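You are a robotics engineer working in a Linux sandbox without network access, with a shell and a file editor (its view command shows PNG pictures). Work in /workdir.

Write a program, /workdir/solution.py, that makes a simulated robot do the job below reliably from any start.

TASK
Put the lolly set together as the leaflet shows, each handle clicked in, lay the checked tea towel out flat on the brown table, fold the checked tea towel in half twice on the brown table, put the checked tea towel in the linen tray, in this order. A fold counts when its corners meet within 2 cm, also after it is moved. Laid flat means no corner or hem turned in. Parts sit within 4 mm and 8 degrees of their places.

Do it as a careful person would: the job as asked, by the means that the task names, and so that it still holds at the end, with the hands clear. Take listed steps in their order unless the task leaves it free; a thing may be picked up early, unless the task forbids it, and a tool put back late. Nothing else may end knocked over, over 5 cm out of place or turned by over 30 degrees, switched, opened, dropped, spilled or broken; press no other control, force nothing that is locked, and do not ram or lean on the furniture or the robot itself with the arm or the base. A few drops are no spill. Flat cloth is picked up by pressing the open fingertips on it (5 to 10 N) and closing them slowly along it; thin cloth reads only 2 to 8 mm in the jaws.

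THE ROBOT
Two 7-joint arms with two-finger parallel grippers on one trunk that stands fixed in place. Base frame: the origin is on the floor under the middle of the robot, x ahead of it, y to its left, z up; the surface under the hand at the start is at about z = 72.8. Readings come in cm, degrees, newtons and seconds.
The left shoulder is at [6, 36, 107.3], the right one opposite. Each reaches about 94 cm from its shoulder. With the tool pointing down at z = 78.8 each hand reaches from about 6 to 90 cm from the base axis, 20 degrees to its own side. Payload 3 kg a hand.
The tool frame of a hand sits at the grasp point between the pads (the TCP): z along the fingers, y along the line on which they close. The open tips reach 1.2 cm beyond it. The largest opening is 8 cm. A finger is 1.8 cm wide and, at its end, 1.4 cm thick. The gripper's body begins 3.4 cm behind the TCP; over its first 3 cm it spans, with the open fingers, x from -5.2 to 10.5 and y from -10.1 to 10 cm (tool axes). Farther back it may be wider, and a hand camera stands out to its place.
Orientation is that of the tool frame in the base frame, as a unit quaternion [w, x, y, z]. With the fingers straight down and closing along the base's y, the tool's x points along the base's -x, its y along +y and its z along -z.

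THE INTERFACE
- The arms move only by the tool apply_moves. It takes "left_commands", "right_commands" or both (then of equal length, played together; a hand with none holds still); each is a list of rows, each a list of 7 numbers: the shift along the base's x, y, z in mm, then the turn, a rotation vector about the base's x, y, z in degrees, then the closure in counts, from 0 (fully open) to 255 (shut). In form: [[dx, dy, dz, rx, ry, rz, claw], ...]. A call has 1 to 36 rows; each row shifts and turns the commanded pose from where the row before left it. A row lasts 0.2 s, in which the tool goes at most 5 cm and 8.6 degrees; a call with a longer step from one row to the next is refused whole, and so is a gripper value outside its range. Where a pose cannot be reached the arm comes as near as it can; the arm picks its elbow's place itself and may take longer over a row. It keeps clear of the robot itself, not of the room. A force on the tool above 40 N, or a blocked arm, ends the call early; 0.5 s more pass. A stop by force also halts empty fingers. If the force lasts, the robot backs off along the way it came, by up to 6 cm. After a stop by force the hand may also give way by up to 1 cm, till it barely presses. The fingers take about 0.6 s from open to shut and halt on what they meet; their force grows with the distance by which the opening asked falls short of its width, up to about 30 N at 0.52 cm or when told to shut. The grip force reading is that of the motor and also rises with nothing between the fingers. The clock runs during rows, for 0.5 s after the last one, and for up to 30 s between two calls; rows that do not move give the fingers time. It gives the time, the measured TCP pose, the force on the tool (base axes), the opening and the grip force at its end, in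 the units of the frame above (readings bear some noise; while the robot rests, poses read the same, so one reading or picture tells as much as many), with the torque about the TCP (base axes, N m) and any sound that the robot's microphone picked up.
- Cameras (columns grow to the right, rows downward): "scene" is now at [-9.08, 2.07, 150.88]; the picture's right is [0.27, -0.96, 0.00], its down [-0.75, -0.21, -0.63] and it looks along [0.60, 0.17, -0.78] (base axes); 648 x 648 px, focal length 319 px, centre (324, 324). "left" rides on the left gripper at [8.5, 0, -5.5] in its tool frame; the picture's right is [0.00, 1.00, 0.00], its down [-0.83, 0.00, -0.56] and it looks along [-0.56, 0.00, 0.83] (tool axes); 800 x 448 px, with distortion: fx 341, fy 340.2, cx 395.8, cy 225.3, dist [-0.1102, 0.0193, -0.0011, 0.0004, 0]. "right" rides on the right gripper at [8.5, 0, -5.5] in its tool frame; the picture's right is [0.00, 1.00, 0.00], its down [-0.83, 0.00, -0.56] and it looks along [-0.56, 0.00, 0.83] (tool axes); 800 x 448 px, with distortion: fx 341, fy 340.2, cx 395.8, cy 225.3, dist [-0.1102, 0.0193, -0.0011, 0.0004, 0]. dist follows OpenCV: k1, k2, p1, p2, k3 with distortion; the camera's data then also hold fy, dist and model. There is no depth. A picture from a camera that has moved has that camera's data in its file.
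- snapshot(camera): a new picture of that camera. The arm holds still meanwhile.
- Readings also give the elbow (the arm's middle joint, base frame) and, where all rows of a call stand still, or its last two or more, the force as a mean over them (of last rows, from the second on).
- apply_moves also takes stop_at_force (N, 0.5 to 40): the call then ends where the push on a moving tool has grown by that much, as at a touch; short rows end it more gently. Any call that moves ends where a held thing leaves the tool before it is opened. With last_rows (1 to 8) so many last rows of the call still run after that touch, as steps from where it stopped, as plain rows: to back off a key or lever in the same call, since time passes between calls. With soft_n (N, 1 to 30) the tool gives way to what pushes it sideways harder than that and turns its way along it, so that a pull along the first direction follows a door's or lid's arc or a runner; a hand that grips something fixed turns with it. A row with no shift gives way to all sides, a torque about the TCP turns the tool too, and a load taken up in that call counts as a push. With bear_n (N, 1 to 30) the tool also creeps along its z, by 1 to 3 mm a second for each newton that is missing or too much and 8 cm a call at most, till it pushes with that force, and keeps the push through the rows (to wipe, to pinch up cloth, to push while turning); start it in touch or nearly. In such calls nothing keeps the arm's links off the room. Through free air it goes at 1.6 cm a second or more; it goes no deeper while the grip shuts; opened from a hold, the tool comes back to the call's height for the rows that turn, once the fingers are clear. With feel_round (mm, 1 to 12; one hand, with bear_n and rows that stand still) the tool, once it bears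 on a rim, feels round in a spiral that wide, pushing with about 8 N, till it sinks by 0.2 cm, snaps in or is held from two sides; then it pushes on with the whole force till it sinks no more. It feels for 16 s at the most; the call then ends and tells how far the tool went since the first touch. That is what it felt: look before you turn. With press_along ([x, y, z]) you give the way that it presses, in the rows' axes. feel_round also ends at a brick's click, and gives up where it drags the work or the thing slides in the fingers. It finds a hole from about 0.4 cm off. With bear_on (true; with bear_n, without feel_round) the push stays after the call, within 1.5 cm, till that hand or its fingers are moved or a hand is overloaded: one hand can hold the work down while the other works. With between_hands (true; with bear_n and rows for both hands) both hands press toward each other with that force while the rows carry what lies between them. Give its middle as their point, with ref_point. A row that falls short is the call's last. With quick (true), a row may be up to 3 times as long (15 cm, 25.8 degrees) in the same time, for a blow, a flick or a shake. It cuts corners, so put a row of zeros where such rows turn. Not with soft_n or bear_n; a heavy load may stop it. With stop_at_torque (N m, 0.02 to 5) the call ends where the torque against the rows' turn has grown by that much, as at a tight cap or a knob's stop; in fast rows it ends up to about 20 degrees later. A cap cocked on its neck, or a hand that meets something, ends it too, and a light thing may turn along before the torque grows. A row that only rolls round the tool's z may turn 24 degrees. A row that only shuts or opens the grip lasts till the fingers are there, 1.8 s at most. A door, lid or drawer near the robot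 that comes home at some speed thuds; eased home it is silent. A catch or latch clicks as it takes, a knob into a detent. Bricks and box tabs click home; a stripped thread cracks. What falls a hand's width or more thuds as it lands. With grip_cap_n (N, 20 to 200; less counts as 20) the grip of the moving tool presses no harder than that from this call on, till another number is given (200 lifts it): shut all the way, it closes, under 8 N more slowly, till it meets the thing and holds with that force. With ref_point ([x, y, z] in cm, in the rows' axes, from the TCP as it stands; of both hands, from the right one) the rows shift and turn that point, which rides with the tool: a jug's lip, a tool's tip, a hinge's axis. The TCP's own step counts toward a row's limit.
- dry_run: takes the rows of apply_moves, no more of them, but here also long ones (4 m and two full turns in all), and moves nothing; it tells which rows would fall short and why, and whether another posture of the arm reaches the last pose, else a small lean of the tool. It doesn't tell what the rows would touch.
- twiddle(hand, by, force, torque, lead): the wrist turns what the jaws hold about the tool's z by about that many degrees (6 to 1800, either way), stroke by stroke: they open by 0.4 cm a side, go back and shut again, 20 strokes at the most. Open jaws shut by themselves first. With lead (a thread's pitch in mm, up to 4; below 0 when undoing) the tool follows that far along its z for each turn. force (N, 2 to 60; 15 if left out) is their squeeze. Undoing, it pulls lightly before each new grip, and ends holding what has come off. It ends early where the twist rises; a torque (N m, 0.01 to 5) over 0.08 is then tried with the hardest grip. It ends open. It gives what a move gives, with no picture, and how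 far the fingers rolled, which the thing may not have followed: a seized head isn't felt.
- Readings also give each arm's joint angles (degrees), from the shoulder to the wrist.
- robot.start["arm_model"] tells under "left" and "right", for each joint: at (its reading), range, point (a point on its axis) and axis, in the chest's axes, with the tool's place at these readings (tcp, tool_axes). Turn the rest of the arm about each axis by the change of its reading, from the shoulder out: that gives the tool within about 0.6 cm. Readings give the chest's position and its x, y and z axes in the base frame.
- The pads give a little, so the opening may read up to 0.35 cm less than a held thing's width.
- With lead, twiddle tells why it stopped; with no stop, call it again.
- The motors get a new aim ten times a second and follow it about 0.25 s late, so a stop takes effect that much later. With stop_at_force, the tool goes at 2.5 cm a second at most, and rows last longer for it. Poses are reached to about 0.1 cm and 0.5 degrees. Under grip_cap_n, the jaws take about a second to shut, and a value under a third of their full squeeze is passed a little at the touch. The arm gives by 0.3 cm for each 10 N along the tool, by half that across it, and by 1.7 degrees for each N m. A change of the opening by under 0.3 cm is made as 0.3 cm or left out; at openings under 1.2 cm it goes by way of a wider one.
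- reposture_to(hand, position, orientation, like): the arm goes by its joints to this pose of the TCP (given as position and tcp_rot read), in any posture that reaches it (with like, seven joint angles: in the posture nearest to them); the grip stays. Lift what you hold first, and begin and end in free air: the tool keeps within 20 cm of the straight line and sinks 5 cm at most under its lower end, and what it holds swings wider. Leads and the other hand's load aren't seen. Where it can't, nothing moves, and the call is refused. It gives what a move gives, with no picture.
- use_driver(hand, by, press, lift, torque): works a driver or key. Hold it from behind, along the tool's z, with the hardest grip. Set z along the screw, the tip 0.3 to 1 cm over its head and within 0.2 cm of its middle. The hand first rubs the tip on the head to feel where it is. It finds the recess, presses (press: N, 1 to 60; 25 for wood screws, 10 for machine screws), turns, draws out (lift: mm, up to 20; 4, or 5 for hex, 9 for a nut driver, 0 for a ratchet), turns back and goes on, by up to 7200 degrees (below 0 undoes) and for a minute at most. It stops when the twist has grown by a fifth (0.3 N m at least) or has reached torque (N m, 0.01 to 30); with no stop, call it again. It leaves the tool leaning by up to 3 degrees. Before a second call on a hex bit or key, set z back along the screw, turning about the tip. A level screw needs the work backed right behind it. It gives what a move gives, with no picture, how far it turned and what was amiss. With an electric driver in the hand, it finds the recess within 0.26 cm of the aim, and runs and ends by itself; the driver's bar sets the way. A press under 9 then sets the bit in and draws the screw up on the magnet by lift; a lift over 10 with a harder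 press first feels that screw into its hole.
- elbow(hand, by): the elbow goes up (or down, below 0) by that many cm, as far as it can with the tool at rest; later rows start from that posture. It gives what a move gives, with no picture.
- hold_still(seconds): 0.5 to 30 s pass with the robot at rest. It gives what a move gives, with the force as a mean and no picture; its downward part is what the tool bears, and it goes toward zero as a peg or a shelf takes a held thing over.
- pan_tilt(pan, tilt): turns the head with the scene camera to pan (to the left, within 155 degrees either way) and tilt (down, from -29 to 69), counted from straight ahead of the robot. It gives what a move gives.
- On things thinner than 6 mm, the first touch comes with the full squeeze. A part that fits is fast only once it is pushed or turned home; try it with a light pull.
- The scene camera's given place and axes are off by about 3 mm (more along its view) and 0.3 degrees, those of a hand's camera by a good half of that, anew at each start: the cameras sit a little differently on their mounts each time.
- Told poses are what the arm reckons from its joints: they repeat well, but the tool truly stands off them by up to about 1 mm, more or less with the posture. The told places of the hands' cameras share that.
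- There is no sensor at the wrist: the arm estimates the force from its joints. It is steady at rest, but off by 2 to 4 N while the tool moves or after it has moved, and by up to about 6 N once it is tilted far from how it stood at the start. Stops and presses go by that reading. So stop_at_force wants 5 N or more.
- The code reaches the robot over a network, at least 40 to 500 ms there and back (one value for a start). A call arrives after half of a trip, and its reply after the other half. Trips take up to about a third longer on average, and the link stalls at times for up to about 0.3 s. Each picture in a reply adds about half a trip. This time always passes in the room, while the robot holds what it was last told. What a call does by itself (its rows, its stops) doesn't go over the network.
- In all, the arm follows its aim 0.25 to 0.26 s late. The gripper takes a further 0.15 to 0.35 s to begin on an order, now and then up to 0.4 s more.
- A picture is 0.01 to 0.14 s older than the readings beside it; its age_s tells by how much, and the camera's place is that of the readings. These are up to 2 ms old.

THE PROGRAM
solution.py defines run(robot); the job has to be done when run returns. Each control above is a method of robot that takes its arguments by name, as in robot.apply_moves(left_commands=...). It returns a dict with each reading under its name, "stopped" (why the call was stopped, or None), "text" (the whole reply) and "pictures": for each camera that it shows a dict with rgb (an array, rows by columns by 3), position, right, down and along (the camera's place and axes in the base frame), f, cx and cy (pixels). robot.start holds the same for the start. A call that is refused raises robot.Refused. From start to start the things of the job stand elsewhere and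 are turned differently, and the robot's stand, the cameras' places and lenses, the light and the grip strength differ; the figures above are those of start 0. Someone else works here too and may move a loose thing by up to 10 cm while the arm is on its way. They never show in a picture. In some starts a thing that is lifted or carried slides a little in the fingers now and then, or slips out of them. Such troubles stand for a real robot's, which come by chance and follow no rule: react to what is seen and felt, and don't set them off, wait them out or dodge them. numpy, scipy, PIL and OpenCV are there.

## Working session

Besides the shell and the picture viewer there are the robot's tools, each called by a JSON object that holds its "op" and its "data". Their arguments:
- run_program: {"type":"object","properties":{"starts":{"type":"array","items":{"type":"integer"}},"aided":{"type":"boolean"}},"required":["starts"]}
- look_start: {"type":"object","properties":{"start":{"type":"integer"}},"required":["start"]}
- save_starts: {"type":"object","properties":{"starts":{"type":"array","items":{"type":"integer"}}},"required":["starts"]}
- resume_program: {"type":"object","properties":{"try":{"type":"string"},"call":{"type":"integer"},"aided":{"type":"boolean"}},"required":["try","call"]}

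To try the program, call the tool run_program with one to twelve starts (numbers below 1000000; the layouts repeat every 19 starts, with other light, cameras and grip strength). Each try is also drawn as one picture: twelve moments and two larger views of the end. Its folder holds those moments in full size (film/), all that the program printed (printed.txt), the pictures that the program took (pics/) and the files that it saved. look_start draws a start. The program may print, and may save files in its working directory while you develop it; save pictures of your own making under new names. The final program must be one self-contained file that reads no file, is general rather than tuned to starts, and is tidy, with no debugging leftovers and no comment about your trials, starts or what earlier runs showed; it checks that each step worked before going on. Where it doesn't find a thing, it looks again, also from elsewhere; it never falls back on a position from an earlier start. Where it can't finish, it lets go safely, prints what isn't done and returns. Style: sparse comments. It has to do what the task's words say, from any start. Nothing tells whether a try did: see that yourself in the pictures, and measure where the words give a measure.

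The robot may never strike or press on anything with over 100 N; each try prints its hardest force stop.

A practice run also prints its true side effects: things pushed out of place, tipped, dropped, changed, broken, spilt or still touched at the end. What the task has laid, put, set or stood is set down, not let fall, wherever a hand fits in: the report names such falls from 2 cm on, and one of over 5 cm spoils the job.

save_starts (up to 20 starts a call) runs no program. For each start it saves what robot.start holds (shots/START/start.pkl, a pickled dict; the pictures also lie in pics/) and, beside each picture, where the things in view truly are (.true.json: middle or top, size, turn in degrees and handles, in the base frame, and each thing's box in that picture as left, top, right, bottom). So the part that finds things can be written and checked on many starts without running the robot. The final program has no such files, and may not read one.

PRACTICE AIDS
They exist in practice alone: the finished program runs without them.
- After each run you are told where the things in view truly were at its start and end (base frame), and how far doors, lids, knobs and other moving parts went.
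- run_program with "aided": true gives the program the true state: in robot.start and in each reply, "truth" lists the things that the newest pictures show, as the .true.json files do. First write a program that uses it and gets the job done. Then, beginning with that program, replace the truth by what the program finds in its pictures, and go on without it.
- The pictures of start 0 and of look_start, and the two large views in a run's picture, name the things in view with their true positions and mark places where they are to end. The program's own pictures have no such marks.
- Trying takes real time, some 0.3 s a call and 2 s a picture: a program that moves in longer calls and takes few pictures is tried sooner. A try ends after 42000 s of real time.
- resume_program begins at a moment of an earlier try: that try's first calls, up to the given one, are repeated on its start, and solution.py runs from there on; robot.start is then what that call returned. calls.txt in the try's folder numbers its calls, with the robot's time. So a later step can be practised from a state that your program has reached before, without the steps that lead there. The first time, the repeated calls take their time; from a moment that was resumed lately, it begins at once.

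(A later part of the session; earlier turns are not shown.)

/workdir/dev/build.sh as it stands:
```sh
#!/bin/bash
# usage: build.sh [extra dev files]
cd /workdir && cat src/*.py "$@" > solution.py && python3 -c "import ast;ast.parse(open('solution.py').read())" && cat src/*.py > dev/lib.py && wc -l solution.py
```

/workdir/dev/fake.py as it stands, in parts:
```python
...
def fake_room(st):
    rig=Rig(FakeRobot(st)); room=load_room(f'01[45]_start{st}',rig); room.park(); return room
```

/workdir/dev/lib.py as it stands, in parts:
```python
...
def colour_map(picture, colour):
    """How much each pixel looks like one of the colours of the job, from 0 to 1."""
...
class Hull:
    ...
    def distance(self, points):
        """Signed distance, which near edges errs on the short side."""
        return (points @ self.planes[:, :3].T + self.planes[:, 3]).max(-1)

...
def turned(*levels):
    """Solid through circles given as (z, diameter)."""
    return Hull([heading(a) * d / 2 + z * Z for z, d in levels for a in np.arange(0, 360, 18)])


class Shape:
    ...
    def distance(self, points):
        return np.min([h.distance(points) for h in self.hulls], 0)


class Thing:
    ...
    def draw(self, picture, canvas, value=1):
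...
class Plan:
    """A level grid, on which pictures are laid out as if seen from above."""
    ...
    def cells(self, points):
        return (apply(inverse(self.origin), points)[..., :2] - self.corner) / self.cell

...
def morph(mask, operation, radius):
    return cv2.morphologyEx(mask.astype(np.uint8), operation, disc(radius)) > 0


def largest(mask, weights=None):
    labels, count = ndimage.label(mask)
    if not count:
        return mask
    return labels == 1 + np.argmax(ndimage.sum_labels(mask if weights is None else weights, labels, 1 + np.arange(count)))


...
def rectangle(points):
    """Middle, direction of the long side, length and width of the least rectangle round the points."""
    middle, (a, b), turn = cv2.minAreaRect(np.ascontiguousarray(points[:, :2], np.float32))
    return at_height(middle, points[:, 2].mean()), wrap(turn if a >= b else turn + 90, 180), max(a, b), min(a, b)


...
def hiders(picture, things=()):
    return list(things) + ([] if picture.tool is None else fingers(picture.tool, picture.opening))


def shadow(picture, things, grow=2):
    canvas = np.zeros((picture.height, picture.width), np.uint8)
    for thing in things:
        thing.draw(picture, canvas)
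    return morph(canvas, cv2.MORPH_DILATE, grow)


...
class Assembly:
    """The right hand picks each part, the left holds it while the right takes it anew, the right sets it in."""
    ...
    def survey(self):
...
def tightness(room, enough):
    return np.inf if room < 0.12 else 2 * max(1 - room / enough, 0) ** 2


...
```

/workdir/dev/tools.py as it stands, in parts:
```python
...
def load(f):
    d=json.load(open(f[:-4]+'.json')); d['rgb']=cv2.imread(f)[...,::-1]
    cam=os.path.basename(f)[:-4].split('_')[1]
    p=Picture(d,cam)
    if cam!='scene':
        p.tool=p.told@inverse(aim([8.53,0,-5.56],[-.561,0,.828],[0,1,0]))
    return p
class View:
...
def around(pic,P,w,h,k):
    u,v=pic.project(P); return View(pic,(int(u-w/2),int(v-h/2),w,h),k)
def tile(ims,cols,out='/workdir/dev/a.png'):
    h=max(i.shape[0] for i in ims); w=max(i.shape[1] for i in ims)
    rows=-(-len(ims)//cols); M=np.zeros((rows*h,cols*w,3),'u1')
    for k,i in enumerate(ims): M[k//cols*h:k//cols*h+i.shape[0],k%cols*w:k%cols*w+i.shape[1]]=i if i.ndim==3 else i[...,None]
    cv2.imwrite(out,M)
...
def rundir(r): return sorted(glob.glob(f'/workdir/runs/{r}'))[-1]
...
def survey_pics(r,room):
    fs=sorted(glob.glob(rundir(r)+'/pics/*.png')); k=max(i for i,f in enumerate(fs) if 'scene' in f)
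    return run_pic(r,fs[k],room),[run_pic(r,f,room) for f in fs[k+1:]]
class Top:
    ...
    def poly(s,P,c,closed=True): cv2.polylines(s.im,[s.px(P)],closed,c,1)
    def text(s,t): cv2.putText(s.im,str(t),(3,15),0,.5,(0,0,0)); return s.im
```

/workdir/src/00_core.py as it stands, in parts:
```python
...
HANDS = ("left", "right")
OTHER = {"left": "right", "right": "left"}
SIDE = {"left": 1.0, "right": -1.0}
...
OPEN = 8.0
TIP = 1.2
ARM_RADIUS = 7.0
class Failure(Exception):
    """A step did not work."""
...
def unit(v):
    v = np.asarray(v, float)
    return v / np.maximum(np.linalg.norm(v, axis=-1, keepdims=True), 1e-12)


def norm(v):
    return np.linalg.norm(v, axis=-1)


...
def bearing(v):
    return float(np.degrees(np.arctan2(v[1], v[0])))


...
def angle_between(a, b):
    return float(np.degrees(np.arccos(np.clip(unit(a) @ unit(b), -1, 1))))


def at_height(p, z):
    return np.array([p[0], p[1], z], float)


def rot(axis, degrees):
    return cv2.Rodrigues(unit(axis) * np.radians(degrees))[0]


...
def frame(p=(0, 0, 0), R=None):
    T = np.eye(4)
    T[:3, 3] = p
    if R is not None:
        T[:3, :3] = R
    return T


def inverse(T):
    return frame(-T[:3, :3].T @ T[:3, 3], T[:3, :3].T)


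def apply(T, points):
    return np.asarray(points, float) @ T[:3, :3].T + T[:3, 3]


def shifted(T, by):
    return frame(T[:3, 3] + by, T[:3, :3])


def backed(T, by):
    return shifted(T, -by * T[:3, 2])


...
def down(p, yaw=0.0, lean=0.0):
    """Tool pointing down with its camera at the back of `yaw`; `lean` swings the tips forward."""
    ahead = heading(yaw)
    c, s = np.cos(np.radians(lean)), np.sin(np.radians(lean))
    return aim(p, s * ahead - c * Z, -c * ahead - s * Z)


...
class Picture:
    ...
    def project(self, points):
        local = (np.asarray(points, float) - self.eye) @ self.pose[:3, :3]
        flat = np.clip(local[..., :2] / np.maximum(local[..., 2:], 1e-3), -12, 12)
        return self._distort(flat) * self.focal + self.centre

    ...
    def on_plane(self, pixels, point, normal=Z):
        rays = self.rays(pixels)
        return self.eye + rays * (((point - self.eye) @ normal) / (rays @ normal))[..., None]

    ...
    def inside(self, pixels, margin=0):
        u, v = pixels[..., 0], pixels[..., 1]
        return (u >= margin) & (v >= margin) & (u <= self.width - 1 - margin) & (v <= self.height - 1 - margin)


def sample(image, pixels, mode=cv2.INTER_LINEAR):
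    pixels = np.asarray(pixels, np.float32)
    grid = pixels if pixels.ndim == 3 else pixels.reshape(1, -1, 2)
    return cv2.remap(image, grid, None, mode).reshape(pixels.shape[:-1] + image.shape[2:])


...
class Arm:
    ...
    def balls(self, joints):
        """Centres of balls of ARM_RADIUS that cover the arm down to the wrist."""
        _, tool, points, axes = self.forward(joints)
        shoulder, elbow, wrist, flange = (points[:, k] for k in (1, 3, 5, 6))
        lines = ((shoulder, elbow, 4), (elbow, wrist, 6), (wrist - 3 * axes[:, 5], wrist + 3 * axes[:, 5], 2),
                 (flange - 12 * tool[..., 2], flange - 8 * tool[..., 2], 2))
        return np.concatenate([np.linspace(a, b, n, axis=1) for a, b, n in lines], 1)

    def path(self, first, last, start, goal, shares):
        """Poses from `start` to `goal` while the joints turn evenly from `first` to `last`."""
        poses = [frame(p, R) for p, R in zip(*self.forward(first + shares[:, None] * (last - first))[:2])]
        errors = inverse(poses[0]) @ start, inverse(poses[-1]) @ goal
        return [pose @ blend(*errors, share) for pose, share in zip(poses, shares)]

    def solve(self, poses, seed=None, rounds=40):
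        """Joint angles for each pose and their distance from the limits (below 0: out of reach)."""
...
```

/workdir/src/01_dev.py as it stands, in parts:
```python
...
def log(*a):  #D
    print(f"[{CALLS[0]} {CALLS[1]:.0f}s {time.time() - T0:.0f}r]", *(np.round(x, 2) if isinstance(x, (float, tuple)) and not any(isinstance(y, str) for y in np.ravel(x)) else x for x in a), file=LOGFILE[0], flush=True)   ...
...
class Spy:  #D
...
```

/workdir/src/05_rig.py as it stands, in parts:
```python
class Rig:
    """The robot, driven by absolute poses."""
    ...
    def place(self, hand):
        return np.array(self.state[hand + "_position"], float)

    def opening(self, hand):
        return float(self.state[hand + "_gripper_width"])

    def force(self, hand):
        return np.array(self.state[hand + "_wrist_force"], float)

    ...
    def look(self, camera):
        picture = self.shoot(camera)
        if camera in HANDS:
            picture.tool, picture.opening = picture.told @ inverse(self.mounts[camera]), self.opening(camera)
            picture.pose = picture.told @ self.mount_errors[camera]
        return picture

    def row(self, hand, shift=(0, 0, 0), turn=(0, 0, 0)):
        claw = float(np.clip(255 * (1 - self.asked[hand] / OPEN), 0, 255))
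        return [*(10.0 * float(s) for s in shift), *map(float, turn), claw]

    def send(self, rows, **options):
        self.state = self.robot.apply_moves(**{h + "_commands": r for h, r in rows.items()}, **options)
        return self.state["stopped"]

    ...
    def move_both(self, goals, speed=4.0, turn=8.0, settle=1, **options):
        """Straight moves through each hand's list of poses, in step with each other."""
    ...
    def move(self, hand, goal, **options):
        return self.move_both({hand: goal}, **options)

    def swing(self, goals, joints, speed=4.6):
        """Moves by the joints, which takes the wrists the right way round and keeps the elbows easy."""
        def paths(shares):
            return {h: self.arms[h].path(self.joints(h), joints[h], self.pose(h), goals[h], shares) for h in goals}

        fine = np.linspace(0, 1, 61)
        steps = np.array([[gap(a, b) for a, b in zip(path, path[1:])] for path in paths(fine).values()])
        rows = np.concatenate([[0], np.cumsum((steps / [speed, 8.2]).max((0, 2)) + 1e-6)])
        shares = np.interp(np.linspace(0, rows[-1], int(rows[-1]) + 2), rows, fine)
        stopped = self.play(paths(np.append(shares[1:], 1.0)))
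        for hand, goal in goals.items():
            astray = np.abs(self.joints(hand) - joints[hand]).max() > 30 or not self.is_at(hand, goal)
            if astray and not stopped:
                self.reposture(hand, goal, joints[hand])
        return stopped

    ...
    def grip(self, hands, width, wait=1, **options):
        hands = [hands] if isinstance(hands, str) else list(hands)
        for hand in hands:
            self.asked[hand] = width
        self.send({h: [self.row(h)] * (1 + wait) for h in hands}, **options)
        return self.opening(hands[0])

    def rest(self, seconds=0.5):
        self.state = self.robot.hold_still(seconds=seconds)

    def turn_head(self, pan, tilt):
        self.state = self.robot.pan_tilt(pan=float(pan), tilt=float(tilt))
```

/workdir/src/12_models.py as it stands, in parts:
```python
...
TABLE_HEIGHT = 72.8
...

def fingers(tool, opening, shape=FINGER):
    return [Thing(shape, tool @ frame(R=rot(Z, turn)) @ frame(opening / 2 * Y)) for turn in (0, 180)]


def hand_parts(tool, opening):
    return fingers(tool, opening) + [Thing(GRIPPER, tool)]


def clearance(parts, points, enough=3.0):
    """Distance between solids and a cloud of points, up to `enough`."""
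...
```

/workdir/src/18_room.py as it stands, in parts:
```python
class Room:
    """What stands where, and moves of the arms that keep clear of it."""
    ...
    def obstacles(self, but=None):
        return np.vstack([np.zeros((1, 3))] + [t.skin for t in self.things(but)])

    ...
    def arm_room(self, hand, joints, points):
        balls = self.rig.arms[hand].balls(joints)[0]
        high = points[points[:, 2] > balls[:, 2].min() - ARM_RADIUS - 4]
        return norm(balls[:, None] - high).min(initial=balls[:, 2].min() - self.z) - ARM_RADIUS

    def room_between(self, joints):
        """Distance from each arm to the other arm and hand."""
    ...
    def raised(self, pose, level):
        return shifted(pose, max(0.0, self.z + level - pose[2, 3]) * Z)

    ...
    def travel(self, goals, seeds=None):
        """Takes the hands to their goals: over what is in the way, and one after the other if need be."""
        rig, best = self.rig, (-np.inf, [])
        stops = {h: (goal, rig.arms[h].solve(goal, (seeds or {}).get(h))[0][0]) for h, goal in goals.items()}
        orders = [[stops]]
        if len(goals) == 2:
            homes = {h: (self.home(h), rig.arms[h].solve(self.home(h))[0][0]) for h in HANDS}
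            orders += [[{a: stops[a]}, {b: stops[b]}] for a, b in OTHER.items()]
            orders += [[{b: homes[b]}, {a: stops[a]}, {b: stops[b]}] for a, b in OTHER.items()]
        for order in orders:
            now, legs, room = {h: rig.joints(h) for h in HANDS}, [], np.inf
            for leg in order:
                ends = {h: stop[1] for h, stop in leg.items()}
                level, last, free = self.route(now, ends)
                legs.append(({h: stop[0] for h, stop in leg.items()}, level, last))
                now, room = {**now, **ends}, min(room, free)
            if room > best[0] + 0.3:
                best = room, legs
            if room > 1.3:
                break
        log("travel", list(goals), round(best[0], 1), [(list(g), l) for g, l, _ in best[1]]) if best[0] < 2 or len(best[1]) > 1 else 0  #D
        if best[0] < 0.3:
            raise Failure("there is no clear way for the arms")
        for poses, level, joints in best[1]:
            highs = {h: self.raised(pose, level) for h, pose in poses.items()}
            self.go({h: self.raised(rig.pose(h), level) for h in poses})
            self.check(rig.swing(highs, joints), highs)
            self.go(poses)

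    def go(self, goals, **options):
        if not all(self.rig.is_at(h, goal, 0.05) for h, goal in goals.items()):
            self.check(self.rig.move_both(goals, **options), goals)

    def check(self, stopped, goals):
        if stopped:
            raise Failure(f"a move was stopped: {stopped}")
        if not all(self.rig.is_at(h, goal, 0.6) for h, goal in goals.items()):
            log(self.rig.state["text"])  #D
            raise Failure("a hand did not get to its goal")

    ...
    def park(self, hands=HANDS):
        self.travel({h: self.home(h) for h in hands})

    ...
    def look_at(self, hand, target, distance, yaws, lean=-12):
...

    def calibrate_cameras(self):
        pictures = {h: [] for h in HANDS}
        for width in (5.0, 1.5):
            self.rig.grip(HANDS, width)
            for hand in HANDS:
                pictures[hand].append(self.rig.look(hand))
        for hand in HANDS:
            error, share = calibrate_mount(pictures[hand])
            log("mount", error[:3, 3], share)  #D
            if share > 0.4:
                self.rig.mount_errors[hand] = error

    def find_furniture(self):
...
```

View /workdir/dev/a.png

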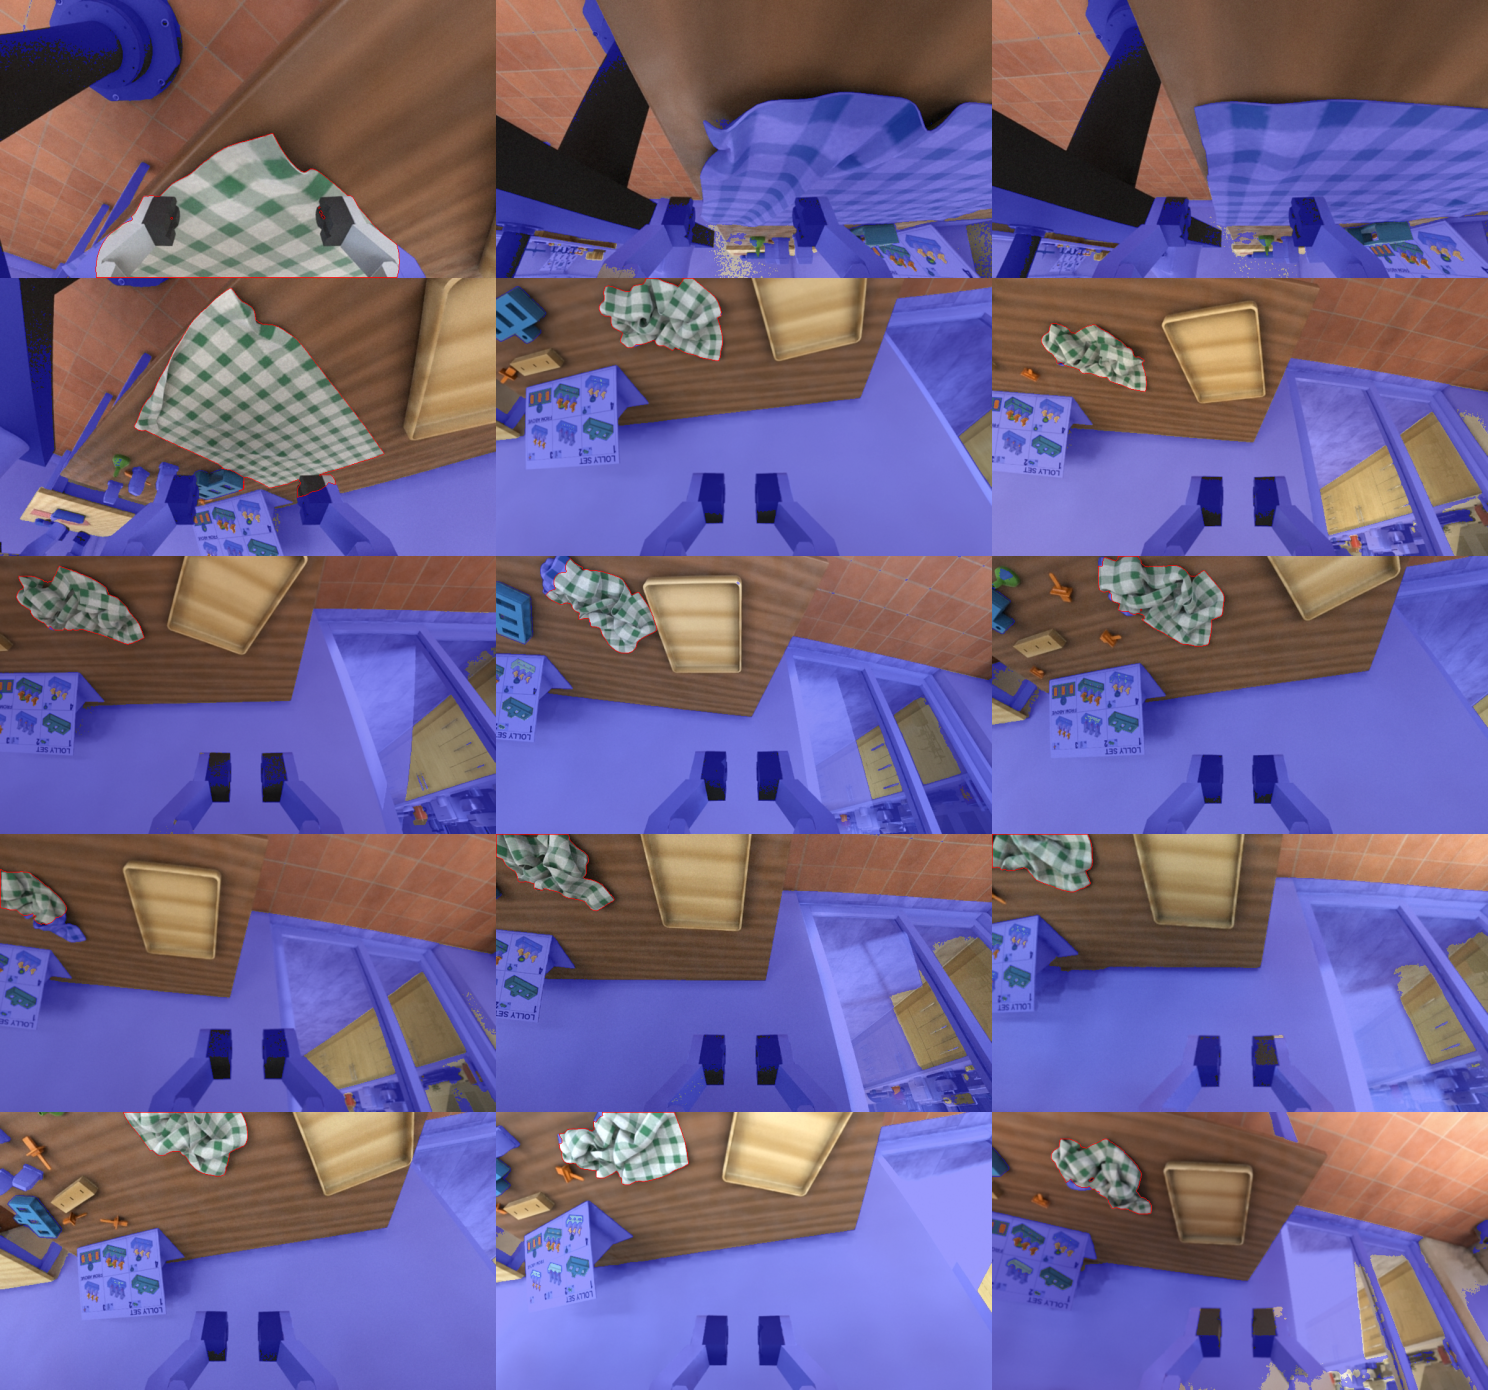

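```bash
cd /workdir && cat > src/30_cloth.py <<'EOF'
# ---------------------------------------------------------------- seeing the towel

LONG, SHORT = 50.0, 35.0
DIAGONAL = float(np.hypot(LONG, SHORT))


class Corner:
    def __init__(self, tip, inward, angle):
        self.tip, self.inward, self.angle = tip, inward, angle


class Outline:
    """The towel's rim as a picture shows it on the table, anticlockwise in even steps."""

    STEP = 0.25

    def __init__(self, room, picture, height=0.2):
        self.plan = plan = Plan(room.table.pose, (-1, 66), (-62, 62), 0.2)
        points = plan.points + height * Z
        pixels = picture.project(points)
        seen = picture.inside(pixels, 2) & (picture.depth(points) > 0)
        seen &= sample(room.hidden(picture).astype(np.uint8), pixels, cv2.INTER_NEAREST) == 0
        stripes = sample(colour_map(picture, "check"), pixels)
        cloth = morph(seen & (np.maximum(sample(colour_map(picture, "cloth"), pixels), stripes) > 0.5), cv2.MORPH_OPEN, 1)
        self.mask = ndimage.binary_fill_holes(largest(cloth, stripes + 0.01))
        self.area = float(self.mask.sum() * plan.cell ** 2)
        if self.area < 15 or stripes[self.mask].mean() < 0.02:
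            raise Failure("the towel is not to be seen")
        self.middle = plan.points[self.mask].mean(0)
        rim = cv2.findContours(self.mask.astype(np.uint8), cv2.RETR_EXTERNAL, cv2.CHAIN_APPROX_NONE)[0][0][::-1, 0]
        rim = ndimage.gaussian_filter1d(rim.astype(float), 1.0, axis=0, mode="wrap")
        way = np.concatenate([[0], np.cumsum(norm(np.diff(rim, axis=0)))]) * plan.cell
        rim = np.column_stack([np.interp(np.arange(0, way[-1], self.STEP), way, c) for c in rim.T])
        self.points = plan.place(rim)
        self.sure = sample(ndimage.binary_erosion(seen, iterations=3).astype(np.uint8), rim, cv2.INTER_NEAREST) > 0

    def covers(self, points):
        return sample(self.mask.astype(np.uint8), self.plan.cells(points), cv2.INTER_NEAREST) > 0

    def corners(self, blunt=130):
        """The tips of the rim, with the way into the cloth and the angle between the edges."""
        reach = int(5 / self.STEP)
        ahead, behind = (unit(sum(np.roll(self.points, -side * k, 0) - self.points for k in range(2, reach, 2)))
                         for side in (1, -1))
        angles = np.degrees(np.arctan2(np.cross(ahead, behind)[:, 2], (ahead * behind).sum(1))) % 360
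        tips = (angles == ndimage.minimum_filter1d(angles, reach, mode="wrap")) & (angles < blunt)
        tips &= ndimage.minimum_filter1d(self.sure, reach + 1, mode="wrap")
        return [Corner(self.points[k], rot(Z, angles[k] / 2) @ ahead[k], angles[k]) for k in np.flatnonzero(tips)]

    def corner_like(self, tip, inward, within):
        """The corner that best matches the expected one."""
        near = [c for c in self.corners(150) if norm(c.tip - tip) < within and angle_between(c.inward, inward) < 75]
        if not near:
            raise Failure("a corner of the towel is not where it should be")
        return min(near, key=lambda c: (c.tip - tip) @ inward + 0.5 * norm(c.tip - tip) + max(c.angle - 95, 0) / 15)

    def span(self, corner, depth):
        """Middle and width of the cloth across a corner, as far in as fingers at that depth reach."""
        across, steps = np.cross(Z, corner.inward), np.arange(-4, 4.01, 0.2)
        lines = corner.tip + np.linspace(0, depth + 0.9, 8)[:, None, None] * corner.inward + steps[:, None] * across
        covered = np.append(steps[self.covers(lines).any(0)], 0.0)
        return corner.tip + depth * corner.inward + across * (covered.min() + covered.max()) / 2, np.ptp(covered)


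EOF
cat > src/32_towel.py <<'EOF'
# ---------------------------------------------------------------- handling the towel

class Towel:
    """Moves of the hands on the towel, about a clear site on the table."""

    def __init__(self, room):
        self.room, self.rig = room, room.rig
        self.site = room.towel_site()[0]
        self.held = {}

    def at(self, ahead, left, height=0.0):
        return apply(self.site, [ahead, left, height])

    def way(self, ahead, left):
        return self.site[:3, :3] @ unit([ahead, left, 0])

    def overview(self):
        self.room.park()
        self.rig.turn_head(bearing(self.at(9, 0)), 50)
        return Outline(self.room, self.rig.look("scene"))

    def close_view(self, hand, target, yaw, distance=24):
        pictures = self.room.look_at(hand, target, distance, [yaw], lean=-22)
        if not pictures:
            raise Failure(f"the {hand} camera cannot be brought over the towel")
        return Outline(self.room, pictures[0])

    def pinch_plan(self, hand, spot, ridge, width):
        """Cost, pose and joints for fingers that stand on the table on both sides of a spot."""
        room, rig, options = self.room, self.rig, []
        for turn, lean in itertools.product((0, 180), (0, 12, -12, 24, -24, 35, -35)):
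            tool = backed(down(spot, bearing(ridge) + turn, lean), TIP)
            options.append((abs(lean) / 40, shifted(tool, (room.z - fingers(tool, width)[0].lowest) * Z)))
        joints, slack = rig.arms[hand].solve([tool for _, tool in options])
        slack = np.minimum(slack, rig.arms[hand].solve([shifted(tool, 6 * Z) for _, tool in options], joints)[1])
        points, best = room.obstacles(), (np.inf, None, None)
        for (cost, tool), q, spare in zip(options, joints, slack):
            cost += max(20 - spare, 0) / 20 + max(70 - rig.arms[hand].roll_room(q), 0) / 50 if spare > 4 else np.inf
            if cost < best[0]:
                free = min(clearance(hand_parts(tool, width), points), room.arm_room(hand, q, points),
                           room.room_between({hand: q, OTHER[hand]: rig.joints(OTHER[hand])}) - 1)
                best = min(best, (cost + tightness(free, 1.5), tool, q), key=lambda plan: plan[0])
        return best

    def pinch(self, hand, spot, ridge, width):
        room, rig = self.room, self.rig
        _, tool, joints = self.pinch_plan(hand, spot, ridge, width)
        if tool is None:
            raise Failure(f"the {hand} hand cannot get at the towel")
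        rig.asked[hand] = width
        room.travel({hand: shifted(tool, 5 * Z)}, {hand: joints})
        if not rig.move(hand, shifted(tool, 1.0 * Z), speed=0.5, settle=0, stop_at_force=7):
            rig.move(hand, shifted(tool, -0.6 * Z), speed=0.16, stop_at_force=6)
        touched = rig.place(hand)[2] - tool[2, 3]  #D
        rows = [rig.row(hand)] * 2
        for rig.asked[hand] in np.linspace(width, 0, int(width / 0.5) + 2):
            rows.append(rig.row(hand))
        if rig.send({hand: rows + rows[-1:] * 2}, bear_n=5, press_along=[0, 0, -1]):
            log("   SPIKE", rig.state["stopped"][:80], len(rows))  #D
            rig.grip(hand, 0.0)
        rig.move(hand, shifted(rig.pose(hand), 0.8 * Z))
        log("pinch", hand, spot, round(width, 1), "touch", round(touched, 2), "lean", round(angle_between(tool[:3, 2], -Z)), rig.opening(hand))  #D
        self.held[hand] = 180.0 * (tool[:3, 0] @ ridge > 0)
        self.check_holds()

    def take_corner(self, hand, tip, inward, within=5.0):
        for depth in (1.6, 2.0, 2.6):
            _, tool, _ = self.pinch_plan(hand, tip + depth * inward, inward, 6.0)
            yaw = bearing(inward if tool is None else -tool[:3, 0])
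            outline = self.close_view(hand, tip, yaw, 18 + within)
            corner = outline.corner_like(tip, inward, within)
            tell(self.rig, f"corner {corner.tip} {bearing(corner.inward):.0f} angle {corner.angle:.0f} expected {tip}")  #D
            spot, width = outline.span(corner, depth)
            try:
                return self.pinch(hand, spot, corner.inward, min(width + 1.2, OPEN))
            except Failure:
                tip, inward = corner.tip, corner.inward
                self.room.go({hand: self.room.raised(self.rig.pose(hand), 7)})
        raise Failure(f"the {hand} hand gets no hold of the towel")

    def check_holds(self):
        lost = [hand for hand in self.held if self.rig.opening(hand) < 0.06]
        for hand in lost:
            del self.held[hand]
        if lost:
            raise Failure(f"the towel is not in the {lost[0]} hand")

    def carry(self, ways, speed=3.0, **options):
        """Takes the fingertips through their points, each given with the way that the pinched ridge is to point."""
        goals = {}
        for hand, way in ways.items():
            joints, goals[hand] = self.rig.joints(hand), []
            for point, ridge in way:
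                pose, joints = self.room.ease(hand, down(point, bearing(ridge) + self.held[hand]), joints)
                goals[hand].append(pose)
        stopped = self.rig.move_both(goals, speed=speed, **options)
        self.check_holds()
        self.room.check(stopped, {hand: poses[-1] for hand, poses in goals.items()})

    def release(self, hands, width=6.0):
        self.rig.grip(hands, width, wait=3)
        for hand in list(hands):
            self.held.pop(hand, None)
        self.room.go({hand: backed(self.rig.pose(hand), 5) for hand in hands}, speed=1.5)


class Spreading(Towel):
    """Lets gravity find the corners, then lays the towel down by one long edge."""

    def unfold(self, outline):
        hand = self.take_any(outline)
        hand = self.take_lowest(hand)
        for _ in range(3):
            hand = self.take_lowest(hand)
            try:
                corner = self.show_neighbour(hand)
            except Failure as trouble:
                log("no neighbour", trouble)  #D
                if hand not in self.held:
                    raise trouble
                continue
            self.release([OTHER[hand]])
            self.take_corner(OTHER[hand], corner.tip, corner.inward)
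            return self.lay_down(-1)
        raise Failure("the towel does not come open")

    def take_any(self, outline):
        plans = [(self.pinch_plan(hand, c.tip + 2 * c.inward, c.inward, OPEN)[0] + c.angle / 60, hand, c)
                 for c in outline.corners(150) for hand in HANDS]
        _, hand, corner = min(plans, key=lambda plan: plan[0])
        self.take_corner(hand, corner.tip, corner.inward, 7.0)
        return hand

    def take_lowest(self, hand):
        """Hangs the towel from one hand, trails its lowest corner on the table and takes that with the other."""
        other, side = OTHER[hand], SIDE[hand]
        inward = self.way(0, -side)
        if other in self.held:
            self.carry({h: [(self.at(-3, 16 * SIDE[h], 30), self.way(0, -SIDE[h]))] for h in HANDS})
            self.release([other])
        self.room.park([other])
        here = self.rig.place(hand)
        self.carry({hand: [(at_height(here, self.room.z + 34), inward), (self.at(-3, -10 * side, DIAGONAL + 3), inward)]})
        self.rig.rest(1.5)
        length = self.hanging_length(hand)
        tell(self.rig, f"hang {length:.1f} {self.rig.place(hand)}")  #D
        self.carry({hand: [(self.at(-3, side * left, length - drop), inward) for left, drop in ((-10, -3), (-1, 5), (18, 21))]},
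                   speed=2.0)
        self.take_corner(other, self.at(-3, -8 * side), -inward, 14.0)
        return other

    def hanging_length(self, hand):
        picture, top = self.rig.look("scene"), self.rig.place(hand)
        try:
            rim = Outline(self.room, picture).points
        except Failure:
            return DIAGONAL / 2
        heights = picture.on_plane(picture.project(rim), top, unit(at_height(top - picture.eye, 0)))[:, 2]
        return float(np.clip(top[2] - TIP - heights.min(), DIAGONAL / 2, DIAGONAL - 1))

    def show_neighbour(self, hand):
        """Trails the two free corners on the table and returns the one a long edge away from this hand's."""
        def both(*stops):
            return {h: [(self.at(ahead, SIDE[h] * half, height), self.way(0, -SIDE[h])) for ahead, half, height in stops]
                    for h in HANDS}

        self.carry(both((-6, 16, 22), (-15, 20, 37)))
        self.carry(both((-15, 26.5, 36)), stop_at_force=9)
        self.rig.rest(1.0)
        self.carry(both((-9, 26.5, 30), (13, 26.5, 9), (13, 23, 6)), speed=2.0)
        outline = Outline(self.room, self.rig.look("scene"))
        tell(self.rig, "flaps " + " ".join(f"{apply(inverse(self.site), c.tip)[:2]}{c.angle:.0f}" for c in outline.corners()))  #D
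        corner = outline.corner_like(self.at(-13, -10 * SIDE[hand]), self.way(1, 0), 9.0)
        if abs(corner.angle - 90) > 25:
            raise Failure("the towel shows no clean corner")
        return corner

    def lay_down(self, toward):
        """Lays the towel, held by a long edge, down toward the far (1) or the near (-1) side of the site."""
        def both(*stops):
            return {h: [(self.at(toward * ahead, SIDE[h] * half, height), self.way(-toward, -SIDE[h]))
                        for ahead, half, height in stops] for h in HANDS}

        half = LONG / 2 - 1.8
        self.carry(both((0, half - 3, 24), (-20, half - 2, SHORT + 4)))
        self.carry(both((-21, half, SHORT + 2)), stop_at_force=9)
        self.rig.rest(1.5)
        tell(self.rig, f"sheet {self.rig.force('left')} {self.rig.force('right')}", "scene")  #D
        self.carry(both((-15, half, SHORT - 3), (12, half, 5), (SHORT / 2 - 1.2, half, 0.6)), speed=1.6)
        self.release(HANDS)


EOF
python3 - <<'EOF'
s=open('src/18_room.py').read()
s=s.replace('''        stops = {h: (goal, rig.arms[h].solve(goal, (seeds or {}).get(h))[0][0]) for h, goal in goals.items()}
''','''        stops = {}
        for hand, goal in goals.items():
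            (joints,), (slack,) = rig.arms[hand].solve(goal, (seeds or {}).get(hand))
            if slack < 0:
                raise Failure(f"a goal is out of the {hand} arm's reach")
            stops[hand] = goal, joints
''')
s=s.replace('''    def calibrate_cameras(self):''','''    def ease(self, hand, wished, joints):
        """The pose, with its joints, that keeps the fingertips at the wished place and turns the tool as little as it must."""
        arm, point = self.rig.arms[hand], wished[:3, 3]
        hinge = np.cross(point - arm.shoulder, Z)
        turns = np.array(list(itertools.product((0, 12, 25, 40, 55, 70, -15), (0, 25, -25, 55, -55, 95, -95, 140, -140))))
        poses = [backed(frame(point, rot(hinge, tilt) @ rot(Z, spin) @ wished[:3, :3]), TIP) for tilt, spin in turns]
        poses = [shifted(p, max(0.0, point[2] - min(f.lowest for f in fingers(p, 1.0))) * Z) for p in poses]
        found, slack = arm.solve(poses, joints)
        costs = np.abs(turns) @ [1, 0.5] + 2 * np.maximum(20 - slack, 0) + np.maximum(np.abs(found - joints).max(1) - 110, 0)
        points = self.obstacles()
        for k in np.argsort(costs):
            if slack[k] > 3 and min(clearance(hand_parts(poses[k], 1.0), points), self.arm_room(hand, found[k], points)) > 0.3:
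                return poses[k], found[k]
        raise Failure(f"a place is out of the {hand} arm's reach")

    def hidden(self, picture):
        """Pixels in which the robot or a thing hides the table."""
        rig, things = self.rig, hiders(picture, self.things(self.tray))
        arms = np.zeros((picture.height, picture.width), np.uint8)
        for hand in set(HANDS) - {picture.camera}:
            things += hand_parts(rig.pose(hand), rig.opening(hand))
            for ball in rig.arms[hand].balls(rig.joints(hand))[0]:
                Thing(BALL, frame(ball)).draw(picture, arms)
        return shadow(picture, things, 3) | (arms > 0)

    def towel_site(self, but=None):
        """The best place for the open towel, its long side across, and the room round it."""
        tree = cKDTree(self.obstacles(but)[:, :2])
        cloth = np.array([(x, y, 0) for x in np.linspace(-0.5, 0.5, 24) * SHORT for y in np.linspace(-0.5, 0.5, 11) * LONG])
        best = (np.inf,)
        for turn, x, y in itertools.product(range(-12, 13, 3), range(20, 29), range(-10, 26)):
            site = self.table.pose @ frame((x, y, 0), rot(Z, turn))
            points = apply(site, cloth)
            free, front = tree.query(points[:, :2])[0].min(), apply(inverse(self.table.pose), points)[:, 0].min()
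            reach = max(norm((points[k] - self.rig.arms[h].shoulder)[:2]) for h, k in (("left", -1), ("right", -11)))
            cost = max(5 - free, 0) ** 2 + max(5 - front, 0) ** 2 + 0.1 * reach + 0.04 * abs(turn)
            if cost < best[0]:
                best = cost, site, free
        return best[1:]

    def calibrate_cameras(self):''')
open('src/18_room.py','w').write(s)
s=open('src/12_models.py').read()
s=s.replace('''

def fingers(''','''BALL = Shape("ball", "pale", [turned(*((ARM_RADIUS * np.sin(a), 2.1 * ARM_RADIUS * np.cos(a)) for a in (-1.2, -0.4, 0.4, 1.2)))],
             grain=9.0)


def fingers(''',1)
open('src/12_models.py','w').write(s)
s=open('src/00_core.py').read()
s=s.replace('''    def path(self, first''','''    def roll_room(self, joints):
        return min(joints[6] - self.low[6], self.high[6] - joints[6])

    def path(self, first''')
open('src/00_core.py','w').write(s)
s=open('src/05_rig.py').read()
s=s.replace('''            if astray and not stopped:''','''            if astray and not stopped and min(self.place(hand)[2], goal[2, 3]) > TABLE_HEIGHT + 20:''')
open('src/05_rig.py','w').write(s)
EOF
cat >> src/01_dev.py <<'EOF'
def tell(rig, text, camera=None):  #D
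    camera and rig.look(camera)  #D
    t = [t for t in rig.robot.truth if t["name"] == "checked tea towel"]  #D
    log(text, *(("| true", " ".join("%.1f,%.1f,%.1f" % tuple(c) for c in t[0]["own_corners"]), t[0]["lies_open"]) if t else ()))  #D
    return np.array(t[0]["own_corners"]) if t else None  #D
EOF
cat > dev/x5.py <<'EOF'
def run(robot):
    import traceback
    robot = Spy(robot)
    room = Room(Rig(robot)); rig=room.rig
    try:
        room.go({h: shifted(room.rig.pose(h), [-4, 0, 10]) for h in HANDS})
        room.park()
        room.calibrate_cameras()
        room.find_furniture()
        Assembly(room).survey()
        S=Spreading(room); log('site',S.site[:3,3],room.towel_site()[1])
        S.unfold(S.overview())
        o=S.overview(); tell(rig,f'laid {o.area/1750:.2f} {rectangle(o.points)[2:]}')
    except Exception: log(traceback.format_exc()); print('EXC')
EOF
dev/build.sh dev/x5.py && cd dev && python3 -c "
from fake import *
ims=[]
for st in range(19):
    room=fake_room(st); T=Top(room,loose=True); t=time.time(); s,f=room.towel_site(); room.loose=[]; s1,f1=room.towel_site(); s2,f2=room.towel_site(room.stand)
    R=np.array([[1,1,0],[1,-1,0],[-1,-1,0],[-1,1,0]])*[17.5,25,0]
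    T.poly(apply(s2,R),(0,120,0))
    ims.append(T.text(f'{st} {f:.1f} {f1:.1f} {f2:.1f} {(time.time()-t)/3:.1f}s'))
tile(ims,5)"
```

```text
1796 solution.py
```

View /workdir/dev/a.png

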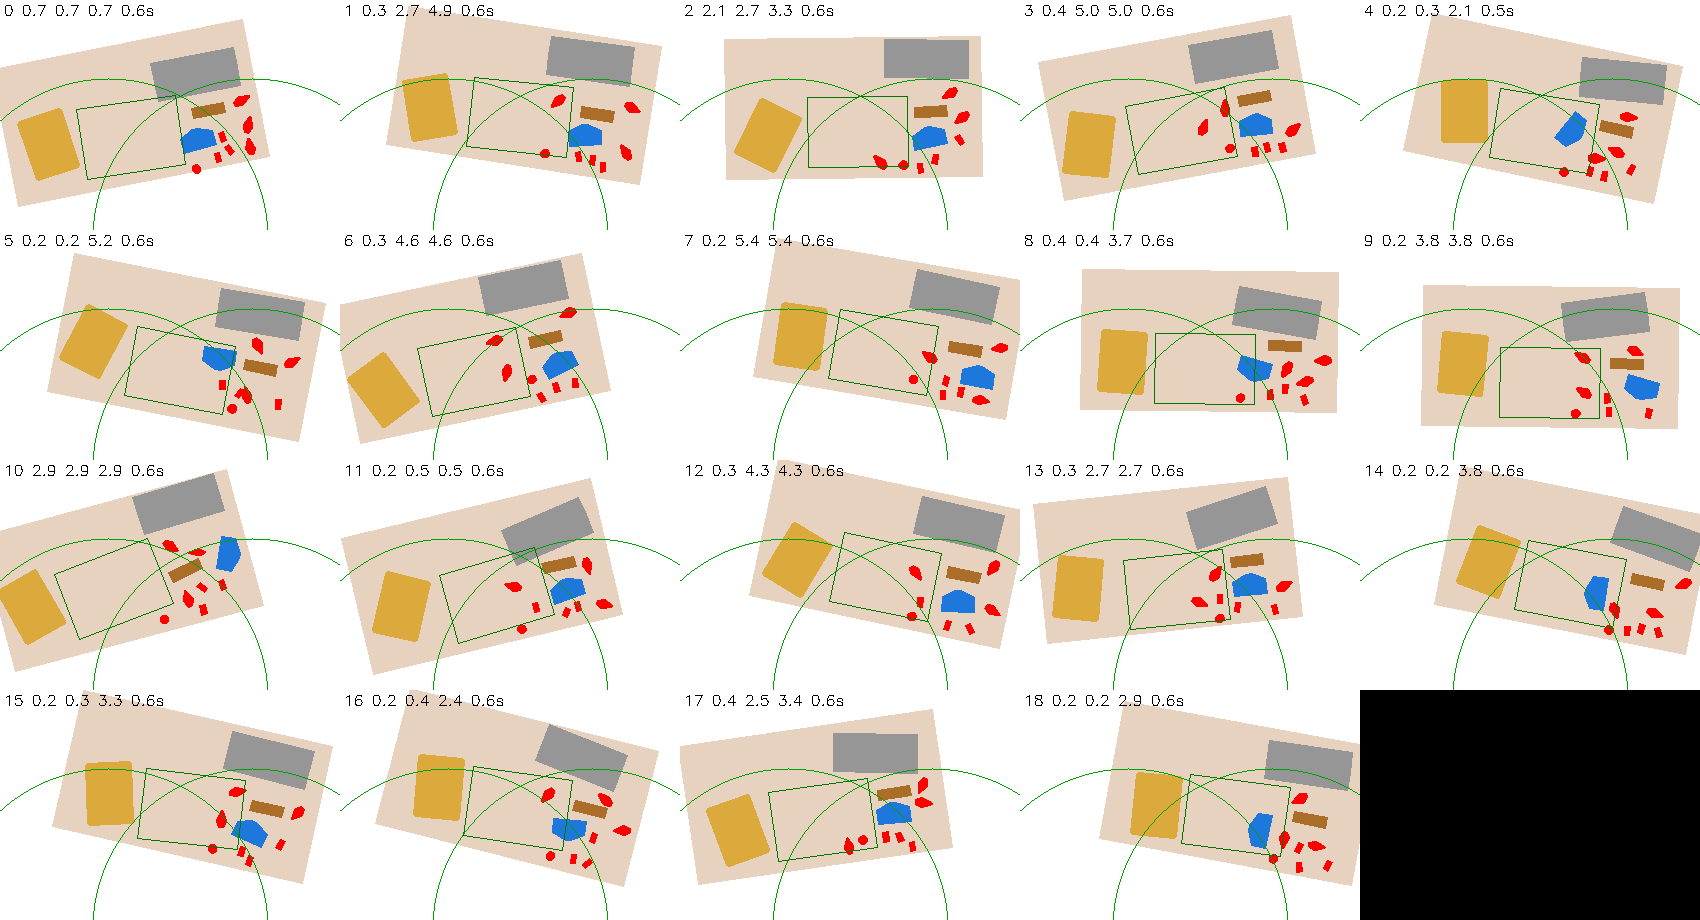

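```bash
cd /workdir && python3 - <<'EOF'
s=open('src/18_room.py').read()
a=s.index('    def towel_site'); b=s.index('    def calibrate_cameras')
s=s[:a]+'''    def towel_site(self, but=()):
        """The best place for the open towel, its long side across, and the room round it."""
        sites = np.array([frame((x, y, 0), rot(Z, turn)) for turn, x, y in
                          itertools.product(range(-9, 10, 3), np.arange(19, 27, 0.5), range(-8, 22))])
        corners = np.array([(1, 1, 0), (1, -1, 0), (-1, -1, 0), (-1, 1, 0)]) * [SHORT / 2, LONG / 2, 0]
        rim = np.linspace(corners, np.roll(corners, 1, 0), 24, endpoint=False).reshape(-1, 3)
        local = rim @ sites[:, :3, :3].transpose(0, 2, 1) + sites[:, None, :3, 3]
        points = apply(self.table.pose, local) + 0.5 * Z
        free = np.min([t.distance(points).min(1) for t in self.things() if t not in but], 0)
        reach = np.max([norm(points[:, k] - self.rig.arms[h].shoulder) for k, h in enumerate(HANDS)], 0)
        k = np.argmin(np.maximum(5 - free, 0) ** 2 + np.maximum(4.5 - local[..., 0].min(1), 0) ** 2 + 0.1 * reach)
        return self.table.pose @ sites[k], free[k]

'''+s[b:]
open('src/18_room.py','w').write(s)
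EOF
dev/build.sh dev/x5.py
```

```text
1794 solution.py
```

{"op": "run_program", "data": {"starts": [0,10,2], "aided": true}}

```text
start 0: the program ran to its end; ended at 273 s after 124 calls; force stops 1, the hardest at 40 N; side effects: none; picture: runs/024_start0/film.png
truly, at the start (base frame, cm): 
truly, at the end (base frame, cm):

start 10: the program ran to its end; ended at 114 s after 56 calls; force stops 0; side effects: du towel is still touched; picture: runs/024_start10/film.png
truly, at the start (base frame, cm): 
truly, at the end (base frame, cm): 
EXC

start 2: the program ran to its end; ended at 290 s after 117 calls; force stops 0; side effects: none; picture: runs/024_start2/film.png
truly, at the start (base frame, cm): 
truly, at the end (base frame, cm):
```

```bash
cd /workdir && for d in runs/024_*; do echo $d; grep -v -e mount -e stock -e '\^' -e '~~' $d/log.txt | cut -c1-210; done
```

```text
runs/024_start0
[22 21s 22r] site [52.73 25.78 72.67] 0.94
[29 36s 30r] corner [71.48 43.51 72.67] -149 angle 94 expected [73.68 44.47 72.67]
[35 51s 53r] pinch left [70.15 42.61 72.67] 6.2 touch 0.15 lean 0 0.3
[40 62s 82r] hang 60.0 [ 51.68  15.36 137.92]
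[44 72s 115r] corner [45.56 21.32 72.67] 112 angle 122 expected [51.35 17.35 72.67]
[44 72s 115r] travel ['right'] 1.7 [(['right'], 0)]
[49 90s 162r] pinch right [44.96 22.8  72.67] 8.0 touch 0.4 lean 0 0.41
[57 108s 220r] hang 43.0 [ 47.42  34.14 138.96]
[60 118s 253r] corner [45.19 40.5  72.67] -63 angle 93 expected [48.23 33.04 72.67]
[65 130s 286r]    SPIKE stopped in row 12 (left hand): the force on the tool passed its limit at 40 N (t 15
[67 137s 306r] pinch left [46.09 39.16 72.67] 5.6 touch 0.15 lean 0 0.26
[69 144s 330r] no neighbour a move was stopped: stopped in row 3 (right hand): the force on the tool changed by as much as was asked; the commanded pose now lies on the row's line, as far along as the tool got
[77 162s 382r] hang 59.6 [ 51.74  15.39 137.93]
[81 173s 414r] corner [57.08 13.68 72.67] 115 angle 96 expected [51.35 17.35 72.67]
[87 191s 459r] pinch right [56.39 15.13 72.67] 6.4 touch 0.17 lean 0 0.18
[92 206s 506r] flaps [-9.49 13.39]104 [ -5.25 -13.11]103
[97 213s 526r] corner [40.28 36.79 72.67] -5 angle 97 expected [40.82 37.07 72.67]
[103 230s 572r] pinch left [41.88 36.76 72.67] 6.6 touch 0.14 lean 12 0.0
[107 233s 583r] corner [41.8  37.34 72.67] -13 angle 129 expected [40.28 36.79 72.67]
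[113 247s 621r] pinch left [43.75 36.91 72.67] 8.0 touch 0.34 lean 0 0.41
[117 255s 653r] sheet [-1.5 -2.   0.7] [-0.5  2.2  2.3]
[124 273s 692r] laid 0.46 (57.377933502197266, 31.559053421020508)
runs/024_start10
[21 25s 25r] site [60.21 33.21 72.93] 2.99
[29 43s 35r] corner [58.03 26.32 72.93] 151 angle 97 expected [58.33 26.48 72.93]
[35 62s 69r] pinch left [56.58 27.   72.93] 6.6 touch 0.01 lean 0 0.25
[40 73s 102r] hang 55.8 [ 60.98  22.74 138.22]
[44 85s 134r] corner [69.56 15.85 72.93] 103 angle 91 expected [60.27 24.67 72.93]
[50 100s 169r] pinch right [69.1  17.39 72.93] 5.8 touch 0.05 lean 35 0.22
[56 114s 205r] Traceback (most recent call last):
  File "solution.py", line 1792, in run
    S.unfold(S.overview())
  File "solution.py", line 1694, in unfold
    hand = self.take_lowest(hand)
  File "solution.py", line 1723, in take_lowest
    self.carry({hand: [(at_height(here, self.room.z + 34), inward), (self.at(-3, -10 * side, DIAGONAL + 3), inward)]})
  File "solution.py", line 1674, in carry
    pose, joints = self.room.ease(hand, down(point, bearing(ridge) + self.held[hand]), joints)
  File "solution.py", line 1111, in ease
    raise Failure(f"a place is out of the {hand} arm's reach")
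<run_path>.Failure: a place is out of the right arm's reach

runs/024_start2
[22 25s 24r] site [63.22  2.16 73.05] 1.52
[28 40s 32r] corner [50.74 -3.32 73.05] 25 angle 89 expected [50.92 -2.76 73.05]
[34 65s 79r] pinch left [52.48 -3.29 73.05] 7.8 touch 0.1 lean 0 0.62
[39 75s 113r] hang 38.3 [ 61.11  -7.78 138.8 ]
[43 88s 155r] corner [ 70.65 -14.92  73.05] 122 angle 130 expected [61.29 -6.17 73.05]
[49 108s 215r] pinch right [ 69.81 -13.56  73.05] 8.0 touch 0.14 lean 0 0.37
[58 131s 284r] hang 54.5 [ 58.42  11.14 139.35]
[62 142s 317r] corner [50.41  7.21 73.05] -67 angle 95 expected [59.2   9.7  73.05]
[68 156s 358r] pinch left [50.94  5.69 73.05] 6.6 touch 0.12 lean 0 0.26
[73 172s 412r] flaps [-5.14  8.1 ]113 [-2.08 -8.06]107
[73 172s 412r] no neighbour a corner of the towel is not where it should be
[81 190s 469r] hang 53.9 [ 61.06  -7.8  139.03]
[85 202s 504r] corner [53.03 -8.23 73.05] 64 angle 118 expected [61.29 -6.17 73.05]
[91 222s 568r] pinch right [53.45 -6.66 73.05] 8.0 touch 0.11 lean 0 0.37
[96 237s 622r] flaps [-6.79 10.64]108 [-2.16 -8.45]103
[101 246s 655r] corner [55.12 12.34 73.05] -1 angle 105 expected [55.1  11.82 73.05]
[106 262s 711r] pinch left [56.72 12.5  73.05] 7.2 touch 0.11 lean 0 0.18
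[110 271s 739r] sheet [ 2.5  0.9 -1. ] [1.9 0.7 0.6]
[117 289s 772r] laid 0.95 (50.631038665771484, 35.97715759277344)
```

```bash
cd /workdir/dev && cat > hm.py <<'EOF'
# hm.py cols run:first[:last] ...: montage of hand / scene pictures
from tools import *
ims=[]
for a in sys.argv[2:]:
    r,i,j=(a+':').split(':')[:3]
    for f in sorted(glob.glob(rundir(r)+'/pics/*.png'),key=lambda f:int(os.path.basename(f).split('_')[0]))[int(i):int(j) if j else None]:
        p=load(f); ims.append(cv2.resize(View(p,(100,0,600,448)).im,(300,224),interpolation=cv2.INTER_AREA) if p.camera!='scene' else around(p,[62,12,80],333,249,.9).im); cv2.putText(ims[-1],os.path.basename(f)[:-4],(4,14),0,.45,(0,255,255))
tile(ims,int(sys.argv[1]))
EOF
python3 hm.py 6 024_start0:13 024_start2:13
```

```text
(no output)
```

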